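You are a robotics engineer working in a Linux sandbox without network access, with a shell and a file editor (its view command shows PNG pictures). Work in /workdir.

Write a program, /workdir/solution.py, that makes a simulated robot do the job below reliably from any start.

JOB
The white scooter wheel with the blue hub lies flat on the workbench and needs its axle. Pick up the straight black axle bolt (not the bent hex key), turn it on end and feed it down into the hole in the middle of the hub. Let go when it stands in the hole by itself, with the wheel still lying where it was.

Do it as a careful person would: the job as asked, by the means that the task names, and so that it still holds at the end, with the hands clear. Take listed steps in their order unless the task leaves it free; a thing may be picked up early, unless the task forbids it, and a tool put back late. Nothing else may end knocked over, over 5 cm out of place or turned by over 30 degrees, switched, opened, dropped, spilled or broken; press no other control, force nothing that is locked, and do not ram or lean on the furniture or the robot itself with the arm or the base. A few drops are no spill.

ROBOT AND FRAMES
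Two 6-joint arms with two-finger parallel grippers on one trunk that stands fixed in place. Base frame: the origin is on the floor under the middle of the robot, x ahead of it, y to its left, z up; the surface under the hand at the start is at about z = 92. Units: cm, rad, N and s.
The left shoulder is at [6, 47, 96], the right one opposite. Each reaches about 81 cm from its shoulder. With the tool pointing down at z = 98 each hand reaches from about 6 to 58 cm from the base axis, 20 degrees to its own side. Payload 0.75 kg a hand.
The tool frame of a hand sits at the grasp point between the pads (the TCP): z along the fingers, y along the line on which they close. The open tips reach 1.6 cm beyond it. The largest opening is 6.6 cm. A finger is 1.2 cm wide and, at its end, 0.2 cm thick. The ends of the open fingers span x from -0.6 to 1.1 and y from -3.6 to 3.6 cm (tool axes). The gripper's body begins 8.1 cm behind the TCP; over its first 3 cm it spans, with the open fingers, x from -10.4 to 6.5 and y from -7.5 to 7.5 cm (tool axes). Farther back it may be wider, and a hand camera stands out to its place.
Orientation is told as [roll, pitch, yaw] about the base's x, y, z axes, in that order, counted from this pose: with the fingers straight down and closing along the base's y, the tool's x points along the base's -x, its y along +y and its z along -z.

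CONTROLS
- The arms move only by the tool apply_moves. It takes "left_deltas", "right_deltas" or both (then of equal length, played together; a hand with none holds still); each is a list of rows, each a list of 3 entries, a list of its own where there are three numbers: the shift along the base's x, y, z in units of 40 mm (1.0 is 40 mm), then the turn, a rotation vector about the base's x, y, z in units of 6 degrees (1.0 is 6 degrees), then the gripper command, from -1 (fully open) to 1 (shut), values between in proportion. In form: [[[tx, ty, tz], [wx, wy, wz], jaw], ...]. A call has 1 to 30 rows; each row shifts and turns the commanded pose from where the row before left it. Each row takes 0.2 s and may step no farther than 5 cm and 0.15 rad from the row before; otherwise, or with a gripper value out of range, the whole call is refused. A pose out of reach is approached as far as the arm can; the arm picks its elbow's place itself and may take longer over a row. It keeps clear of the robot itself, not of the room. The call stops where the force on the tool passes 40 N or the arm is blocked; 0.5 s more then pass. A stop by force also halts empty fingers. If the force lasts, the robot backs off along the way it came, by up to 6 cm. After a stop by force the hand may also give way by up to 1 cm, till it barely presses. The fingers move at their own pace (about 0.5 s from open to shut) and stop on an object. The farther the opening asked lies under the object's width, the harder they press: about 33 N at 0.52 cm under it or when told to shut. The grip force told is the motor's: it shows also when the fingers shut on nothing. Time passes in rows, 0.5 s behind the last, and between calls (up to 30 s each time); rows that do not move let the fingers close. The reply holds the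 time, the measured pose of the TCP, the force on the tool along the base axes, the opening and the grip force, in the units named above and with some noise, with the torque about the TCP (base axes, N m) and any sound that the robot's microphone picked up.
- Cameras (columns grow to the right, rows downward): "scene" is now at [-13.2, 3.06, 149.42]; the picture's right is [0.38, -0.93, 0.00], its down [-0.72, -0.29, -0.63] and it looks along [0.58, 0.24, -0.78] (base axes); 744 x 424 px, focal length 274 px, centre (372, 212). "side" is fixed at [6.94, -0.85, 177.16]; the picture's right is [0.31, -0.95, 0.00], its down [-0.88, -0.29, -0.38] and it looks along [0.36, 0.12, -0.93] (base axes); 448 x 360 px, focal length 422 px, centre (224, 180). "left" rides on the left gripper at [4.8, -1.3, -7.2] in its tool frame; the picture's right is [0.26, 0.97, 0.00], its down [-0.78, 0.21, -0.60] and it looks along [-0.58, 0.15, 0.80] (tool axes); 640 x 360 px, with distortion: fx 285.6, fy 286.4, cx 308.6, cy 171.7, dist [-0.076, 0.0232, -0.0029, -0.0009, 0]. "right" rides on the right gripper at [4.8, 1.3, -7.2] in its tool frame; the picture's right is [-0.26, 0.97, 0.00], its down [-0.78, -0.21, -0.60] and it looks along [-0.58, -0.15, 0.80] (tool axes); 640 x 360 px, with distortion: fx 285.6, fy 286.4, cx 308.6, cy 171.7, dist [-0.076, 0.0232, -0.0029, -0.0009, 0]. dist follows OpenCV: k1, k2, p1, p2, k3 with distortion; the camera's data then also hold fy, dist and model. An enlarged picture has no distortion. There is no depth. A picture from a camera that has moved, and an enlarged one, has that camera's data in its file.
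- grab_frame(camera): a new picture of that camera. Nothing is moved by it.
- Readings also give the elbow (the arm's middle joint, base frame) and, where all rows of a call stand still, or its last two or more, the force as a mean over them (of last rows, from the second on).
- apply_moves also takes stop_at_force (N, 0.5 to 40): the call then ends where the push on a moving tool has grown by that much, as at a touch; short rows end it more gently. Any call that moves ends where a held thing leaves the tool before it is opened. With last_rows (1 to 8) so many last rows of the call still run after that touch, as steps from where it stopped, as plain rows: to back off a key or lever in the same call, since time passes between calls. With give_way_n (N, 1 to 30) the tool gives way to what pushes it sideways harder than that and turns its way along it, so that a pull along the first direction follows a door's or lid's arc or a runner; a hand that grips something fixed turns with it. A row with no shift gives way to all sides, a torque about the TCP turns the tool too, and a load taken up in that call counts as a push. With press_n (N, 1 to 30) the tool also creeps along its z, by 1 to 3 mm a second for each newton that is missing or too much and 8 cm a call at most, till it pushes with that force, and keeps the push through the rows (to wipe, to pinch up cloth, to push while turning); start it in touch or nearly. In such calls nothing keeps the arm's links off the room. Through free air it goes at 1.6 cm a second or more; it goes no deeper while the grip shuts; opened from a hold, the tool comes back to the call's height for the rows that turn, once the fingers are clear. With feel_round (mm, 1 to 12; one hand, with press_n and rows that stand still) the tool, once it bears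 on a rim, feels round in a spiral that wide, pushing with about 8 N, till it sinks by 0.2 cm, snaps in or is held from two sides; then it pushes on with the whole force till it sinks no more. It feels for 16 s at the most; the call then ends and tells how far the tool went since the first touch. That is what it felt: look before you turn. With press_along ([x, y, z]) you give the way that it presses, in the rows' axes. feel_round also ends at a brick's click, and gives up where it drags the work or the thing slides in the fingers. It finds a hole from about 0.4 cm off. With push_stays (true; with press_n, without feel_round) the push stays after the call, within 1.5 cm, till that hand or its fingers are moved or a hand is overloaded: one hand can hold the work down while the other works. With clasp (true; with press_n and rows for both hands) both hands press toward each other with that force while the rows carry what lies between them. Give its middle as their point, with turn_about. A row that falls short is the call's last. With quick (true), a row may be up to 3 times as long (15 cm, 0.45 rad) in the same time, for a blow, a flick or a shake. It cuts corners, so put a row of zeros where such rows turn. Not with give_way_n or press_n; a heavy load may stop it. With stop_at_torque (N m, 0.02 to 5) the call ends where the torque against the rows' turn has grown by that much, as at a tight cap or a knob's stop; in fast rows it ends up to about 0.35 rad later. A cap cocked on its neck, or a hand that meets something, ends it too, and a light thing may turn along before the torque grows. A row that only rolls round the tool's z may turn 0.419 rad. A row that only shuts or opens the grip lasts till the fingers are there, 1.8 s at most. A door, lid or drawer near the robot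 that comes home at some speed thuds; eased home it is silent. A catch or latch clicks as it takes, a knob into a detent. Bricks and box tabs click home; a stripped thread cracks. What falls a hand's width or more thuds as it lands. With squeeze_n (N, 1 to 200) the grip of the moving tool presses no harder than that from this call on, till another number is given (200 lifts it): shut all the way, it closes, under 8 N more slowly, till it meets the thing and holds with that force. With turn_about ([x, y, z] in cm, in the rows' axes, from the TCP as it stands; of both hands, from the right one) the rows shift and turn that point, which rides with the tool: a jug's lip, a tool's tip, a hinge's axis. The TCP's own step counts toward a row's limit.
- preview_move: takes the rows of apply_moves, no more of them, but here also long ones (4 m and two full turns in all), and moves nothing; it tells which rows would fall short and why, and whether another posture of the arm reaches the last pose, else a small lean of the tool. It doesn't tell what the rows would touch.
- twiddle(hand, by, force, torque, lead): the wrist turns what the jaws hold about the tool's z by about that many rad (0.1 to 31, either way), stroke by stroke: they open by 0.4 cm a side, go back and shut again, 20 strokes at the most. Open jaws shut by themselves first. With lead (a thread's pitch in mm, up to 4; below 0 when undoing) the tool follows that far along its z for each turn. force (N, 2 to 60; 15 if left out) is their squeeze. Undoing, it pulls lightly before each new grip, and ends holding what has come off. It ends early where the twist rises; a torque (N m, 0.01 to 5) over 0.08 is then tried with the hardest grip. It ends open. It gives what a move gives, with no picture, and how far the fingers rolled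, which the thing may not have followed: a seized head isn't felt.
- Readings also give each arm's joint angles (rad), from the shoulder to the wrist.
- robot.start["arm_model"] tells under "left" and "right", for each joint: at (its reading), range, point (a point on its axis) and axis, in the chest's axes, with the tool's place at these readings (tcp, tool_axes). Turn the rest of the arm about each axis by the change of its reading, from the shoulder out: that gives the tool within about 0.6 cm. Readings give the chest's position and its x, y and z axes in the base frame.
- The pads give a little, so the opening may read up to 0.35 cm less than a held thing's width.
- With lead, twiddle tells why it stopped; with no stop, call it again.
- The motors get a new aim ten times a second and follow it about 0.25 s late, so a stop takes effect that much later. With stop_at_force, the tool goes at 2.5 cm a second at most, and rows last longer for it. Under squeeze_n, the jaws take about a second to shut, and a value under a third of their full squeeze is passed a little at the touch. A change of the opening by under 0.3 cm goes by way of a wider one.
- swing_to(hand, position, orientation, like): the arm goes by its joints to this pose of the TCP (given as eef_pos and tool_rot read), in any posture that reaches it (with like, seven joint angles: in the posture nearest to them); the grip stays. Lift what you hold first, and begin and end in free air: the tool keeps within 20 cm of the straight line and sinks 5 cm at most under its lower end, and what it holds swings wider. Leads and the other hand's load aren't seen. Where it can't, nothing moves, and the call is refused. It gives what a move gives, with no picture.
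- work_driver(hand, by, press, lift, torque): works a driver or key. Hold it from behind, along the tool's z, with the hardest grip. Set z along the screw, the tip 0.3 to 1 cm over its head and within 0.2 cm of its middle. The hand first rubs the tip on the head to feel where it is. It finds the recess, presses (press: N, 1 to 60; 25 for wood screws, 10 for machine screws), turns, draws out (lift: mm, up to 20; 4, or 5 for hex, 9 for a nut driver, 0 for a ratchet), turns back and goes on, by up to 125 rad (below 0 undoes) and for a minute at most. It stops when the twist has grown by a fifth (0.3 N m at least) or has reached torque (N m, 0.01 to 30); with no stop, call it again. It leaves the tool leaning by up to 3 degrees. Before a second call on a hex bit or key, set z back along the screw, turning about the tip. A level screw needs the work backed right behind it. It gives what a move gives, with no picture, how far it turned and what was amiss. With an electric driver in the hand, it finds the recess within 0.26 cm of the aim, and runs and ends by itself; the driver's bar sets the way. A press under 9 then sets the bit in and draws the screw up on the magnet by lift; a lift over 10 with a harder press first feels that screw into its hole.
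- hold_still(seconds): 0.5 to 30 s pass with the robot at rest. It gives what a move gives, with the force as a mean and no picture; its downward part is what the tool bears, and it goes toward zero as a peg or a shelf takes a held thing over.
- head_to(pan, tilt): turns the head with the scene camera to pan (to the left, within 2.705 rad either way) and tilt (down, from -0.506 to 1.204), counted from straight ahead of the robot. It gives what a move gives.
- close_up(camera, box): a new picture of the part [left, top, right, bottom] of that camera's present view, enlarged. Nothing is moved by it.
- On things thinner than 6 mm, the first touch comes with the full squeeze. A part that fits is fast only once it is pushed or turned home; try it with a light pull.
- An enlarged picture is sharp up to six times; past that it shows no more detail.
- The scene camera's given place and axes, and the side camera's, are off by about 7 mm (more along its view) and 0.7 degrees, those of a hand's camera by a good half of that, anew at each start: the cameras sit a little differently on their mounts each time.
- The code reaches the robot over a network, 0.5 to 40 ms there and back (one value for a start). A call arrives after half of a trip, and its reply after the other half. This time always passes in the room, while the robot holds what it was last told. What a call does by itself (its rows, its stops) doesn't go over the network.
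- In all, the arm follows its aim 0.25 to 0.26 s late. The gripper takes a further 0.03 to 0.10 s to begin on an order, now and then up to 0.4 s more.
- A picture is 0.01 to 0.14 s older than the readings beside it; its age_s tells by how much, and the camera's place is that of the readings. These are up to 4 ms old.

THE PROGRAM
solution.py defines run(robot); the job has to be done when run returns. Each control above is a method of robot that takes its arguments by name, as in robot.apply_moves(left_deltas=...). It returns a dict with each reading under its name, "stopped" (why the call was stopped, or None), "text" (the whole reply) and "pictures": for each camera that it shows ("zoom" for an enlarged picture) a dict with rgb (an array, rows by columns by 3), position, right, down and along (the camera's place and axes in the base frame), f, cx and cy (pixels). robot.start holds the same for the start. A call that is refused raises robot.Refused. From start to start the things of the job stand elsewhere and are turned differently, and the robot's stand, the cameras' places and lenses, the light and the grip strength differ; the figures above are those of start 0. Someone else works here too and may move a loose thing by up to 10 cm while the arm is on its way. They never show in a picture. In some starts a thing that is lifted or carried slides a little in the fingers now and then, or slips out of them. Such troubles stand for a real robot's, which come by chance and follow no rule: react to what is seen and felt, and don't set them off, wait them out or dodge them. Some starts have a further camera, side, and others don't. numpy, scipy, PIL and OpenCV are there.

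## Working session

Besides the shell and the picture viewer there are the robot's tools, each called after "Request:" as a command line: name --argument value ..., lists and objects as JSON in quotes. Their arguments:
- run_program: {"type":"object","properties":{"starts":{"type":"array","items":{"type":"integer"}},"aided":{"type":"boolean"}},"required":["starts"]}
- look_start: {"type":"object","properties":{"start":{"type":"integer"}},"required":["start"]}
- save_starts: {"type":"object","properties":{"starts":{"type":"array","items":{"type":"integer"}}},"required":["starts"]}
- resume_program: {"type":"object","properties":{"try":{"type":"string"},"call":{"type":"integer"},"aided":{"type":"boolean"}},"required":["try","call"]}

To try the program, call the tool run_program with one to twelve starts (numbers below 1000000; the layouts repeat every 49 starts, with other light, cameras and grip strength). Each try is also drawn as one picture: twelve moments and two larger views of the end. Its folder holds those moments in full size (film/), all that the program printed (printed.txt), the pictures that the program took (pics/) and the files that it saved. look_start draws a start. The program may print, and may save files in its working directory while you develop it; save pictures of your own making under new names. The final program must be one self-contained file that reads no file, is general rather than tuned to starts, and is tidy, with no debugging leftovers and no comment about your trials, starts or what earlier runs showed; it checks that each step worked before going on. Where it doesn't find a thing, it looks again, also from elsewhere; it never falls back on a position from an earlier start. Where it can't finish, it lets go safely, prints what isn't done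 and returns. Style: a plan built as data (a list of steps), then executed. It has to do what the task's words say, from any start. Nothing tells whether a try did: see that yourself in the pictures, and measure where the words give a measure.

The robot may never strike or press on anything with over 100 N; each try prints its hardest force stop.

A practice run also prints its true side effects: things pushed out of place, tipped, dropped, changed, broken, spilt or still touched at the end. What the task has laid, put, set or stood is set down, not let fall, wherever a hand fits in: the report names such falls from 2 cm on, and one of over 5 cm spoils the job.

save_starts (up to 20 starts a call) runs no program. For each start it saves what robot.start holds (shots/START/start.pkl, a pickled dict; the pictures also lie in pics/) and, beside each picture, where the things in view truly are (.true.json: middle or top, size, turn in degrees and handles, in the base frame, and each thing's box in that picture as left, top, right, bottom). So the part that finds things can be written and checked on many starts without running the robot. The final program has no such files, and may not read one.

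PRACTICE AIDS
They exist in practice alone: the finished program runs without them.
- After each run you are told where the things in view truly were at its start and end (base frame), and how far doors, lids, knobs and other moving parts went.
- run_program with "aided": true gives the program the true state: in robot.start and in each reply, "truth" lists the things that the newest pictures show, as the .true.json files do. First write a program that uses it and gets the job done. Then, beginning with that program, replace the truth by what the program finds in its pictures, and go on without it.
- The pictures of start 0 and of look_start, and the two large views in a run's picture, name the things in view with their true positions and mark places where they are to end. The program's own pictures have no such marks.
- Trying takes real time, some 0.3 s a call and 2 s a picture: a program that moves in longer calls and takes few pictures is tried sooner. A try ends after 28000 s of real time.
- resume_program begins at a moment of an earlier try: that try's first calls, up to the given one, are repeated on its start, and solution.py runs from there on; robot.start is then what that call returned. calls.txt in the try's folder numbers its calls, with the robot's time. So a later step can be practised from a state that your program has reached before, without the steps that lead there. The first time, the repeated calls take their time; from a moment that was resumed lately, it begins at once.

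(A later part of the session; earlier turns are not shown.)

```bash
cd /workdir; cat dev/p3_arm.py dev/p4_plan.py
```

```text
# --------------------------------------------------------------------- moving

Pose = namedtuple("Pose", "place axes")

PLAY = np.array([3, 36, 14, 5, 8, 3]) / 1000      # how far each joint's command turns before the joint follows
UPPER_JOINTS = np.array([0, 1, 1, 0, 0, 0], bool)
OPEN, SHUT = 6.6, 0.0


def tool_axes(azimuth, pitch, roll=0.0):
    """Fingers toward `azimuth`, `pitch` below the level, the hand's camera under them."""
    return Rotation.from_euler("ZXY", [azimuth, roll, np.pi / 2 + pitch]).as_matrix()


def tool_angles(axes):
    azimuth, roll, tip = Rotation.from_matrix(axes).as_euler("ZXY")
    return np.array([azimuth, tip % (2 * np.pi) - np.pi / 2, roll])


def shifted(pose, shift):
    return Pose(pose.place + shift, pose.axes)


class Arm:
    """One arm: its kinematics, and moves that make up for the friction in its joints."""

    def __init__(self, robot, name):
        self.robot, self.name = robot, name
        model = robot.start["arm_model"][name]
        points = np.array(model["point"]) + robot.start["chest position"]
        tcp = np.array(model["tcp"]) + robot.start["chest position"]
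        self.side = model["axis"][0][2]
        self.shoulder = points[1]
        self.upper, self.fore, self.hand = np.linalg.norm(np.diff([*points[[1, 3, 5]], tcp], axis=0), axis=1)
        upper = points[3] - points[1]
        self.crook = np.arctan2(upper @ heading(self.side * model["at"][0]), upper[2]) - model["at"][1]
        self.limits = np.delete(model["range"], 2, 0)
        self.limits[2, 0] = self.crook + 0.15      # short of a stretched elbow
        self.limits[4, 0] = 0.12                   # short of a straight wrist
        self.read(robot.start)
        self.aim, self.slack, self.opening = self.pose, np.zeros(6), OPEN
        camera = View(robot.start["pictures"][name]).position
        self.camera = (camera - self.pose.place) @ self.pose.axes

    def read(self, reply):
        axes = Rotation.from_euler("xyz", reply[self.name + "_tool_rot"]).as_matrix() @ np.diag([-1.0, 1, -1])
        self.pose = Pose(np.array(reply[self.name + "_eef_pos"], float), axes)
        self.width = reply[self.name + "_gripper_width"]

    def forward(self, q):
        waist = turn(self.side * q[0] * UP)
        forearm = waist @ turn([0, q[1] + q[2], 0])
        axes = forearm @ Rotation.from_euler("ZYZ", [self.side * q[3], q[4], self.side * q[5]]).as_matrix()
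        elbow = self.shoulder + self.upper * (waist @ turn([0, q[1] + self.crook, 0]))[:, 2]
        return Pose(elbow + self.fore * forearm[:, 2] + self.hand * axes[:, 2], axes)

    def wrist(self, pose):
        return pose.place - self.hand * pose.axes[:, 2] - self.shoulder

    def joints(self, pose):
        wrist = self.wrist(pose)
        span = np.linalg.norm(wrist)
        first, second = (np.arccos(min(1.0, (a * a + span * span - b * b) / (2 * a * span)))
                         for a, b in ((self.upper, self.fore), (self.fore, self.upper)))
        waist, slope = azimuth_of(wrist), np.arccos(wrist[2] / span)
        shoulder = slope - first - self.crook
        forearm = np.array([heading(waist, slope + second), heading(waist + np.pi / 2),
                            heading(waist, slope + second - np.pi / 2)])
        m = forearm @ pose.axes
        return np.array([self.side * waist, shoulder, slope + second - shoulder,
                         self.side * np.arctan2(m[1, 2], m[0, 2]), np.arccos(np.clip(m[2, 2], -1, 1)),
                         self.side * np.arctan2(m[2, 1], -m[2, 0])])

    def leeway(self, *poses):
        """How much the arm has to spare at the worst of these poses: 1 is plenty, under 0 too little."""
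        spare = 1.0
        for pose in poses:
            q = self.joints(pose)
            reach = self.upper + self.fore - np.linalg.norm(self.wrist(pose))
            room = min(np.min(q - self.limits[:, 0]), np.min(self.limits[:, 1] - q))
            spare = min(spare, (reach - 0.4) / 4.0, (room - 0.04) / 0.35)
        return spare

    def eased(self, pose):
        """This pose, drawn back toward the shoulder and unbent as far as the arm needs it."""
        wrist = self.wrist(pose)
        excess = np.hypot(*wrist[:2]) - np.sqrt((self.upper + self.fore - 1.6) ** 2 - wrist[2] ** 2)
        q = self.joints(shifted(pose, -max(0.0, excess) * heading(azimuth_of(wrist))))
        return self.forward(np.clip(q, *(self.limits + [0.06, -0.06]).T))

    def route(self, start, goal):
        """Joint angles along an even way between two poses, or None if the arm can't go it."""
        end = self.joints(goal)
        if np.any(end != np.clip(end, *self.limits.T)):
            return None
        first, last = tool_angles(start.axes), tool_angles(goal.axes)
        swing = wrap(last[0] - first[0])
        wrists = self.wrist(start), self.wrist(goal)
        for swing in (swing, swing - np.sign(swing) * 2 * np.pi):
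            last[0] = first[0] + swing
            count = int(max(np.linalg.norm(goal.place - start.place) / 2.5, np.abs(last - first).max() / 0.1)) + 1
            path = [self.joints(start)]
            for share in np.arange(1, count) / count:
                axes = tool_axes(*(first + share * (last - first)))
                place = self.shoulder + wrists[0] + share * (wrists[1] - wrists[0]) + self.hand * axes[:, 2]
                place[2] = start.place[2] + share * (goal.place[2] - start.place[2])
                path.append(self.joints(self.eased(Pose(place, axes))))
            path = np.array(path + [end])
            if np.abs(np.diff(path, axis=0)).max() < 0.7:
                return path[1:]
        return None

    def send(self, aims):
        """Command these poses, one after the other."""
        rows, jaw = [], float(np.clip(1 - 2 * self.opening / OPEN, -1, 1))
        for aim in aims:
            shift, twist = aim.place - self.aim.place, turn_between(self.aim.axes, aim.axes)
            count = int(max(np.linalg.norm(shift) / 4.0, np.linalg.norm(twist) / 0.14)) + 1
            rows += [[(shift / count / 4.0).tolist(), (twist / count / rad(6)).tolist(), jaw]] * count
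            self.aim = aim
        for first in range(0, len(rows), 30):
            reply = self.robot.apply_moves(**{self.name + "_deltas": rows[first:first + 30]})
            self.read(reply)
            if reply["stopped"] or "out of reach" in reply["text"]:
                self.aim, self.slack = self.pose, np.zeros(6)
                raise Setback(f"the {self.name} arm's move ended early: {reply['stopped'] or 'out of reach'}")

    def follow(self, path):
        """Go through these joint angles, leading each joint by its play and its present offset."""
        before = self.joints(self.pose)
        offset = self.joints(self.aim) - before - self.slack
        aims = []
        for q in path:
            self.slack = np.where(np.abs(q - before) > 0.002, np.sign(q - before) * PLAY / 2, self.slack)
            aims.append(self.forward(np.clip(q + offset + self.slack, *self.limits.T)))
            before = q
        self.send(aims)

    def go(self, goal, within=0.6):
        """Move to a pose and correct until the readings agree with it."""
        path = self.route(self.pose, goal)
        if path is None:
            raise Setback(f"the {self.name} arm has no way to its next pose")
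        self.follow(path)
        for _ in range(4):
            miss = (goal.place - self.pose.place) * [1, 1, 0.6]
            if max(np.linalg.norm(miss), 8 * np.linalg.norm(turn_between(self.pose.axes, goal.axes))) < within:
                break
            self.follow(path[-1:])

    def rise_to(self, height):
        if self.pose.place[2] < height - 0.8:
            self.go(self.eased(shifted(self.pose, (height - self.pose.place[2]) * UP)))

    def set_opening(self, opening):
        self.opening = opening
        self.send([self.aim] * 3)

    def holds_bolt(self):
        return self.opening == SHUT and 0.42 < self.width < 1.6

    def step_down(self, pose):
        """Sink a little toward the line under the pose. Shoulder and elbow go on or wait,
        since reversing them would jog the hand. Returns whether one of them had to take up its play."""
        here, slack = self.joints(self.pose), self.slack
        level, lower = (self.joints(Pose(np.append(pose.place[:2], self.pose.place[2] - drop), pose.axes))
                        for drop in (0.0, 0.2))
        waits = UPPER_JOINTS & ((lower - here) * (lower - level) < 0)
        self.follow([np.where(waits, here, lower)])
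        return np.any(UPPER_JOINTS & (slack != self.slack))

    def touch_down(self, pose, beyond):
        """Sink until something bears the hand, to at most `beyond` cm under the pose."""
        height, light, patience = self.pose.place[2], self.aim, 4
        for _ in range(80):
            if self.pose.place[2] <= pose.place[2] - beyond:
                return
            took_up_play = self.step_down(pose)
            patience -= 1
            if took_up_play or abs(self.pose.place[2] - height) > 0.08:
                height, light, patience = self.pose.place[2], self.aim, 3 + took_up_play
            elif patience == 0:
                self.send([light])
                return


# ------------------------------------------------------------------- planning

# flip: 0 with the hand's camera on the tip's side, pi on the head's; station: cm from the tip;
# skew: how far the closing fingers turn the bolt on the bench.
Grasp = namedtuple("Grasp", "flip pitch roll skew station")
FEEDING_GRASP = Grasp(0.0, rad(116), 0.0, 0.0, 4.5)      # leans over the head
FEEDING_PITCH = FEEDING_GRASP.pitch - np.pi / 2
FLATTEST = rad(14)                                  # any flatter, and the hand would meet the bench
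FINGER_CORNERS = np.array([[-0.17, 0.0, 1.6], [0.71, 0.0, 1.6]])
PINCH = np.array([0.27, 0.0, 1.15])                 # where the bolt's axis passes between the pads
GRASP_OPENING = 2.8
# The outer faces of the fingers at that opening, and the edge of the gripper's body on its camera's side.
HAND_OUTLINE = np.array([[x, side * y, z] for side in (-1, 1) for x, y, z in (
    (0.3, 1.6, 1.6), (-0.8, 2.3, -1.2), (1.6, 2.3, -1.2), (6.5, 2.0, -8.1), (6.5, 6.0, -8.1))])
PARK = np.array([26.0, 40.0, 116.0])
CARRY_H = BENCH + 7.0
CLEAR_H = BENCH + 11.0
HOVER_TIP = WHEEL_H + 3.5


def grasp_pose(bolt, grasp):
    """The pose with the pads beside the lying bolt and the fingertips on the bench."""
    axes = tool_axes(azimuth_of(bolt.axis) + grasp.flip + grasp.skew, grasp.pitch, grasp.roll)
    place = along(bolt, grasp.station) - axes @ PINCH
    place[2] = along(bolt, BOLT_L / 2)[2] - LYING_H - (FINGER_CORNERS @ axes[2]).min()
    return Pose(place, axes)


def look_pose(arm, bolt, grasp, higher=0.0):
    """A pose over the grasp from which the hand's camera sees the whole bolt."""
    low = grasp_pose(bolt, grasp._replace(pitch=max(grasp.pitch, rad(55))))
    middle = along(bolt, BOLT_L / 2)
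    place = middle - low.axes @ [-2.2, 0.0, 5.4]
    place[2] = low.place[2] + 4.5
    back = place + low.axes @ arm.camera - middle
    return arm.eased(Pose(place + higher * back / back[2], low.axes))


def lying_bolt(x, y, azimuth):
    axis = heading(azimuth)
    return Bolt(np.array([x, y, BENCH + LYING_H]) - BOLT_L / 2 * axis, axis)


def in_tool(bolt, pose):
    return Bolt((bolt.tip - pose.place) @ pose.axes, bolt.axis @ pose.axes)


def in_base(held, pose):
    return Bolt(pose.place + pose.axes @ held.tip, pose.axes @ held.axis)


def feeding_pose(held, tip, azimuth):
    """The pose that stands the held bolt upright with its tip at `tip`."""
    axes = tool_axes(azimuth, FEEDING_PITCH)
    axes = Rotation.align_vectors([UP], [axes @ held.axis])[0].as_matrix() @ axes
    return Pose(tip - axes @ held.tip, axes)


def grasp_value(arm, bolt, grasp, bench):
    """How good a grasp is, for reach and for room round the hand; under 0 it won't do."""
    low = grasp_pose(bolt, grasp)
    value = arm.leeway(low, shifted(low, 3.0 * UP))
    if value < 0:
        return value
    outline = low.place + HAND_OUTLINE @ low.axes.T
    room = bench.room(outline[outline[:, 2] < BENCH + 3.5])
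    return value * min(1.0, 0.02 + room / 1.2)


def plan_feeding(arm, wheel, head_place):
    """The best azimuth for this hand over the wheel, side-on to the head camera; and its value."""
    sample_bolt = lying_bolt(0, 0, 0)
    held = in_tool(sample_bolt, grasp_pose(sample_bolt, FEEDING_GRASP))
    options = []
    for offset in rad(np.arange(60, 116, 5)):
        azimuth = azimuth_of(wheel - head_place) + arm.side * offset
        poses = [feeding_pose(held, wheel + height * UP, azimuth) for height in (0, HOVER_TIP)]
        options.append((arm.leeway(*poses) - 0.3 * abs(offset - rad(85)), azimuth))
    return max(options)


def plan_watching(arm, wheel, head_place, used):
    """A pose whose camera sees the hub between its fingers, across the head camera's line of sight,
    and if it can be, away from the poses already used."""
    hub = wheel + WHEEL_H * UP
    sight = unit(hub - head_place)
    gaze = unit(np.array([0.0, 0.0, 1.6]) - arm.camera)
    best, most = None, 0.0
    for offset, pitch, distance in product(rad(np.arange(25, 100, 5)), rad([56, 62]), range(26, 50, 2)):
        axes = tool_axes(azimuth_of(sight) + arm.side * offset, pitch)
        pose = Pose(hub - axes @ (arm.camera + distance * gaze), axes)
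        hand = pose.place - np.outer([0, 10, 20], axes[:, 2]) - hub
        if np.linalg.norm(np.cross(hand, sight), axis=1).min() < 13 or arm.leeway(pose) < 0.3:
            continue
        value = abs(np.sin(azimuth_of(axes @ gaze) - azimuth_of(sight))) / np.sqrt(distance)
        value /= 1 + sum(np.linalg.norm(pose.place - old.place) < 3.5 for old in used)
        if value > most:
            best, most = pose, value
    return best


def plan_relay(arms, feeder, bolt, bench, failed):
    """An arm, a grasp, and a pose in which to lay the bolt down so that the feeding arm can grip it well."""
    middle = along(bolt, BOLT_L / 2)
    spots = []
    for x, y in product(np.arange(30.0, 60, 3), np.arange(-30.0, 40, 3)):
        if bench.room([x, y]) > 7.5:
            for azimuth in rad(np.arange(0, 360, 20)):
                spot = lying_bolt(x, y, azimuth)
                value = grasp_value(feeder, spot, FEEDING_GRASP, bench)
                effort = 0.02 * np.hypot(x - middle[0], y - middle[1]) + 0.15 * abs(wrap(azimuth - azimuth_of(bolt.axis)))
                if value > 0.3:
                    spots.append((value - effort, spot))
    spots.sort(key=lambda entry: -entry[0])

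    grasps = []
    for arm, flip, pitch, roll, skew in product(arms, (0, np.pi), rad([42, 55, 65, 77, 90, 103, 116]),
                                                rad([0, -10, 10]), rad([0, -20, 20, -40, 40])):
        grasp = Grasp(flip, pitch, roll, skew, 3.7)
        value = grasp_value(arm, bolt, grasp, bench)
        if value > 0 and (arm, grasp) not in failed:
            awkward = 0.4 * abs(pitch - np.pi / 2) + 3 * abs(roll) + 0.8 * abs(skew)
            grasps.append((np.sqrt(value) - awkward, arm, grasp))
    grasps.sort(key=lambda entry: -entry[0])

    best, most = None, -np.inf
    for (grasp_worth, arm, grasp), (spot_worth, spot) in product(grasps, spots):
        if grasp_worth + spot_worth <= most:
            continue
        square = grasp._replace(skew=0.0)
        value = grasp_value(arm, spot, square, bench)
        worth = grasp_worth + spot_worth - 5 * max(0.0, 0.4 - value)
        if value > 0.1 and worth > most and \
                arm.route(look_pose(arm, bolt, grasp), look_pose(arm, spot, square)) is not None:
            best, most = (arm, grasp, grasp_pose(spot, square)), worth
    return best
```

```bash
cd /workdir; cat dev/p5_job.py
```

```text
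# -------------------------------------------------------------------- the job

Step = namedtuple("Step", "action arguments")
ATTEMPTS = 10
HEAD_TILT, HAND_TILT = rad(0.7), rad(6)      # how far the cameras' given axes may be off
HEAD_POSES = ((0.0, 0.78), (0.35, 0.85), (-0.35, 0.85))


class Job:
    """What is known of the bench, the steps, and the plans that are made of them."""

    def __init__(self, robot):
        self.robot = robot
        self.arms = [Arm(robot, "left"), Arm(robot, "right")]
        self.frames = {}
        self.wheel = self.bolt = self.bench = None
        self.held = None            # the bolt in the axes of the hand that holds it
        self.gripped_at = None      # that hand's pose as it shut
        self.posts = []             # the poses from which a hand has looked at the wheel
        self.picks = []             # (arm, grasp, bolt) of each attempt to pick it up

    # Looking and checking.

    def frame(self, camera):
        self.frames[camera] = View(self.robot.grab_frame(camera=camera)["pictures"][camera])
        return self.frames[camera]

    def close_up(self, camera, point, radius):
        frame = self.frames[camera]
        half = np.minimum(radius * frame.scale_at(point) * frame.size / frame.size[1], frame.size / 2)
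        middle = np.clip(frame.project(point), half, frame.size - half)
        box = [int(round(v)) for v in (*(middle - half), *(middle + half))]
        return View(self.robot.close_up(camera=camera, box=box)["pictures"]["zoom"])

    def find_lying_bolt(self, overview, closer):
        """The bolt among the dark streaks of a view; closer(point) gives the view that decides."""
        streaks = [fit_lying_bolt(overview, *bar) for bar in dark_bars(overview)
                   if np.linalg.norm(bar[0] - self.wheel) > WHEEL_R - 1
                   and min(np.linalg.norm(bar[0] - arm.shoulder) for arm in self.arms) < 72]
        for guess, _ in sorted(streaks, key=lambda entry: -entry[1])[:5]:
            middle = along(guess, BOLT_L / 2)
            view = closer(middle)
            bolt, value = fit_lying_bolt(view, middle, azimuth_of(guess.axis))
            if value > 0.42 and has_bolt_shape(view, bolt):
                return bolt
        return None

    def look_with_head(self, pan, tilt):
        self.robot.head_to(pan=pan, tilt=tilt)
        frame = self.frame("scene")
        overview = self.close_up("scene", frame.on_level(frame.centre, BENCH), 28.0)
        wheel = find_wheel(overview)
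        if wheel is not None:
            self.wheel = wheel
            self.bolt = self.find_lying_bolt(overview, lambda point: self.close_up("scene", point, 7.0))

    def look_with_hand(self, arm):
        post = plan_watching(arm, self.wheel, self.frames["scene"].position, self.posts)
        if post is not None:
            self.watch(arm, post)
            view = self.frames[arm.name]
            turn_to_hub(view, self.wheel)
            register(view, self.wheel, HAND_TILT)
            self.bolt = self.find_lying_bolt(view, lambda point: view)
            self.park(arm)

    def views_of_wheel(self, watcher):
        """Close views from the head and the watching hand, both registered on the wheel's rim."""
        head, hand = (self.close_up(camera, self.wheel + 4.5 * UP, 8.5) for camera in ("scene", watcher.name))
        seen = register(head, self.wheel, HEAD_TILT)
        if seen is None or np.linalg.norm(seen - self.wheel) > 1.5:
            raise Setback("the wheel is not where it was")
        turn_to_hub(hand, self.wheel)
        if register(hand, self.wheel, HAND_TILT) is None:
            raise Setback("the watching hand does not see the wheel")
        return head, hand

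    def measure_held(self, arm, watcher, doubt, lean_doubt):
        """See where the bolt stands over the wheel, and so how it sits in the hand."""
        self.check_held(arm)
        views = self.views_of_wheel(watcher)
        guess = in_base(self.held, arm.pose)
        for doubts in ((doubt, lean_doubt), (1.5, 0.3)):
            bolt, values = fit_upright_bolt(views, guess, *doubts)
            if values.min() > 0.25:
                self.held = in_tool(bolt, arm.pose)
                return bolt
        raise Setback("the bolt is not to be seen in the hand")

    def is_lined_up(self, bolt, offset, lean):
        return np.linalg.norm((bolt.tip - self.wheel)[:2]) < offset and bolt.axis[2] > np.cos(lean)

    def check_held(self, arm):
        if not arm.holds_bolt():
            raise Setback("the bolt is not between the fingers")

    # Steps.

    def survey(self):
        """Find the wheel and the lying bolt: with the head camera, and failing that with the hands'."""
        self.wheel = self.bolt = None
        for pan, tilt in HEAD_POSES:
            if self.bolt is None:
                self.look_with_head(pan, tilt)
        if self.wheel is None:
            raise Setback("the wheel is not to be seen")
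        for arm in self.arms:
            if self.bolt is None:
                self.look_with_hand(arm)
        self.bench = BenchMap(self.frames["scene"], self.wheel, self.bolt)

    def park(self, arm):
        goal = Pose(PARK * [1, -arm.side, 1], tool_axes(0.0, np.pi / 2))
        if arm.opening == SHUT:
            arm.set_opening(GRASP_OPENING)
        if np.linalg.norm(arm.pose.place - goal.place) > 3:
            arm.rise_to(CLEAR_H)
            arm.opening = OPEN
            arm.go(goal, within=3.0)

    def aim_at_bolt(self, arm, grasp):
        """Bring the hand over the bolt, and find it anew with the hand's camera."""
        surveyed = self.bolt
        for higher, height_doubt in [(3.5, 0.3)] + 3 * [(0.0, 0.8)]:
            expected = self.bolt
            arm.go(look_pose(arm, expected, grasp, higher))
            view = self.frame(arm.name)
            centre_on_fingers(view, arm.pose)
            self.bolt, value = fit_lying_bolt(view, along(expected, BOLT_L / 2), azimuth_of(expected.axis),
                                              1.4, height_doubt)
            moved = np.linalg.norm(self.bolt.tip - surveyed.tip) > 5.5 or self.bolt.axis @ surveyed.axis < 0.9
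            if moved or value < 0.38:
                break
            if not higher and np.linalg.norm(self.bolt.tip - expected.tip) < 1.2:
                return
        raise Setback("the bolt is not where it was")

    def grip(self, arm, grasp):
        low = grasp_pose(self.bolt, grasp)
        arm.set_opening(GRASP_OPENING)
        arm.go(shifted(low, 2.4 * UP), within=0.25)
        arm.go(shifted(low, 1.2 * UP), within=0.2)
        arm.touch_down(low, beyond=0.7)
        arm.set_opening(SHUT)
        self.held, self.gripped_at = in_tool(self.bolt, low), arm.pose
        self.check_held(arm)
        arm.rise_to(CARRY_H)
        self.check_held(arm)

    def pick_up(self, arm, grasp):
        self.picks.append((arm, grasp, self.bolt))
        self.aim_at_bolt(arm, grasp)
        self.grip(arm, grasp)

    def lay_down(self, arm, pose):
        low = Pose(np.append(pose.place[:2], self.gripped_at.place[2]), pose.axes)
        arm.go(arm.eased(shifted(low, 5.0 * UP)))
        self.check_held(arm)
        arm.go(shifted(low, 1.2 * UP), within=0.3)
        self.set_down(arm)

    def set_down(self, arm):
        """Sink until the bench bears the hand or the bolt, and open."""
        arm.touch_down(Pose(np.append(arm.pose.place[:2], BENCH), arm.pose.axes), beyond=0.0)
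        arm.set_opening(GRASP_OPENING)

    def put_back(self, arm):
        arm.rise_to(CLEAR_H)
        arm.go(arm.eased(Pose(np.append(self.gripped_at.place[:2], CLEAR_H), self.gripped_at.axes)))
        self.lay_down(arm, self.gripped_at)

    def find_bolt_again(self, arm):
        self.survey()
        if self.bolt is None or grasp_value(arm, self.bolt, FEEDING_GRASP, self.bench) <= 0:
            raise Setback("the bolt does not lie where it was laid")

    def turn_on_end(self, arm, azimuth):
        goal = feeding_pose(self.held, self.wheel + HOVER_TIP * UP, azimuth)
        arm.rise_to(goal.place[2])
        self.check_held(arm)
        arm.go(goal)
        self.check_held(arm)

    def watch(self, watcher, pose):
        self.posts.append(pose)
        watcher.go(pose, within=1.0)
        self.frame(watcher.name)

    def line_up(self, arm, watcher, azimuth):
        """Bring the bolt upright, its tip just over the middle of the hole."""
        self.measure_held(arm, watcher, 1.2, 0.12)
        for _ in range(6):
            goal = feeding_pose(self.held, self.wheel + (WHEEL_H + 0.9) * UP, azimuth)
            if tool_angles(goal.axes)[1] < FLATTEST:
                raise Setback("the bolt has turned too far in the fingers")
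            arm.go(goal, within=0.12)
            if self.is_lined_up(self.measure_held(arm, watcher, 0.3, 0.04), 0.25, rad(2)):
                return
        raise Setback("the bolt won't come upright over the hole")

    def feed(self, arm, watcher, azimuth):
        """Lower the bolt through the hub until its tip is at the bench."""
        for _ in range(4):
            arm.touch_down(feeding_pose(self.held, self.wheel + 0.15 * UP, azimuth), beyond=0.0)
            bolt = self.measure_held(arm, watcher, 0.3, 0.03)
            if not self.is_lined_up(bolt, 0.45, rad(5)):
                self.line_up(arm, watcher, azimuth)
            elif bolt.tip[2] < BENCH + 0.4:
                return
        raise Setback("the bolt won't go down into the hole")

    def let_go(self, arm):
        arm.set_opening(1.6)
        arm.set_opening(4.0)
        back = -heading(tool_angles(arm.pose.axes)[0])
        arm.go(shifted(arm.pose, 2.0 * back + 2.0 * UP))
        arm.go(shifted(arm.pose, 4.0 * back + 5.0 * UP))

    def check_standing(self, watcher):
        views = self.views_of_wheel(watcher)
        bolt, values = fit_upright_bolt(views, Bolt(self.wheel, UP), 0.5, 0.35)
        if values.min() < 0.35 or np.linalg.norm(along(bolt, 1.4) - self.wheel - 1.3 * UP) > 1.0:
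            raise Setback("the bolt does not stand in the hub")

    # Plans.

    def plan_clearing(self):
        """The steps that empty the hands and take them out of the view."""
        steps = []
        for arm in sorted(self.arms, key=Arm.holds_bolt):
            if arm.holds_bolt():
                steps.append(Step(self.put_back, (arm,)))
            steps.append(Step(self.park, (arm,)))
        return steps

    def plan_giving_up(self):
        return ([Step(self.set_down, (arm,)) for arm in self.arms if arm.holds_bolt()]
                + [Step(self.park, (arm,)) for arm in self.arms])

    def failed_grasps(self):
        """Each (arm, grasp) that has been tried twice on the bolt where it now lies."""
        counts = Counter((arm, grasp) for arm, grasp, bolt in self.picks
                         if np.linalg.norm(bolt.tip - self.bolt.tip) < 2.5)
        return {pick for pick, count in counts.items() if count >= 2}

    def can_grip_to_feed(self, arm):
        return (self.bolt is not None and (arm, FEEDING_GRASP) not in self.failed_grasps()
                and grasp_value(arm, self.bolt, FEEDING_GRASP, self.bench) > 0.25)

    def plan_job(self):
        """The steps from the bench as it has just been surveyed to the finished job."""
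        head = self.frames["scene"].position
        options = []
        for feeder, watcher in (self.arms, self.arms[::-1]):
            value, azimuth = plan_feeding(feeder, self.wheel, head)
            post = plan_watching(watcher, self.wheel, head, self.posts)
            if value > 0 and post is not None:
                options.append((value + 0.8 * self.can_grip_to_feed(feeder), feeder, watcher, azimuth, post))
        for _, feeder, watcher, azimuth, post in sorted(options, key=lambda option: -option[0]):
            ending = [Step(self.check_standing, (watcher,)),
                      Step(self.park, (watcher,))]
            if self.bolt is None:
                return [Step(self.watch, (watcher, post))] + ending
            feeding = [Step(self.pick_up, (feeder, FEEDING_GRASP)),
                       Step(self.turn_on_end, (feeder, azimuth)),
                       Step(self.watch, (watcher, post)),
                       Step(self.line_up, (feeder, watcher, azimuth)),
                       Step(self.feed, (feeder, watcher, azimuth)),
                       Step(self.let_go, (feeder,)),
                       Step(self.park, (feeder,))]
            if self.can_grip_to_feed(feeder):
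                return feeding + ending
            relay = plan_relay(self.arms, feeder, self.bolt, self.bench, self.failed_grasps())
            if relay is not None:
                arm, grasp, pose = relay
                return [Step(self.pick_up, (arm, grasp)),
                        Step(self.lay_down, (arm, pose)),
                        Step(self.park, (arm,)),
                        Step(self.find_bolt_again, (feeder,))] + feeding + ending
        raise Setback("neither arm can bring the bolt to the wheel")


def execute(plan):
    for step in plan:
        step.action(*step.arguments)


def run(robot):
    job = Job(robot)
    for _ in range(ATTEMPTS):
        try:
            execute(job.plan_clearing() + [Step(job.survey, ())])
            execute(job.plan_job())
        except (Setback, robot.Refused) as trouble:
            print(f"Setback: {trouble}.")
        else:
            print("Done: the bolt stands in the hub by itself.")
            return
    for make_plan in (job.plan_clearing, job.plan_giving_up):
        with suppress(Setback, robot.Refused):
            execute(make_plan())
    print("Not done: the bolt has not been stood in the hub.")
```

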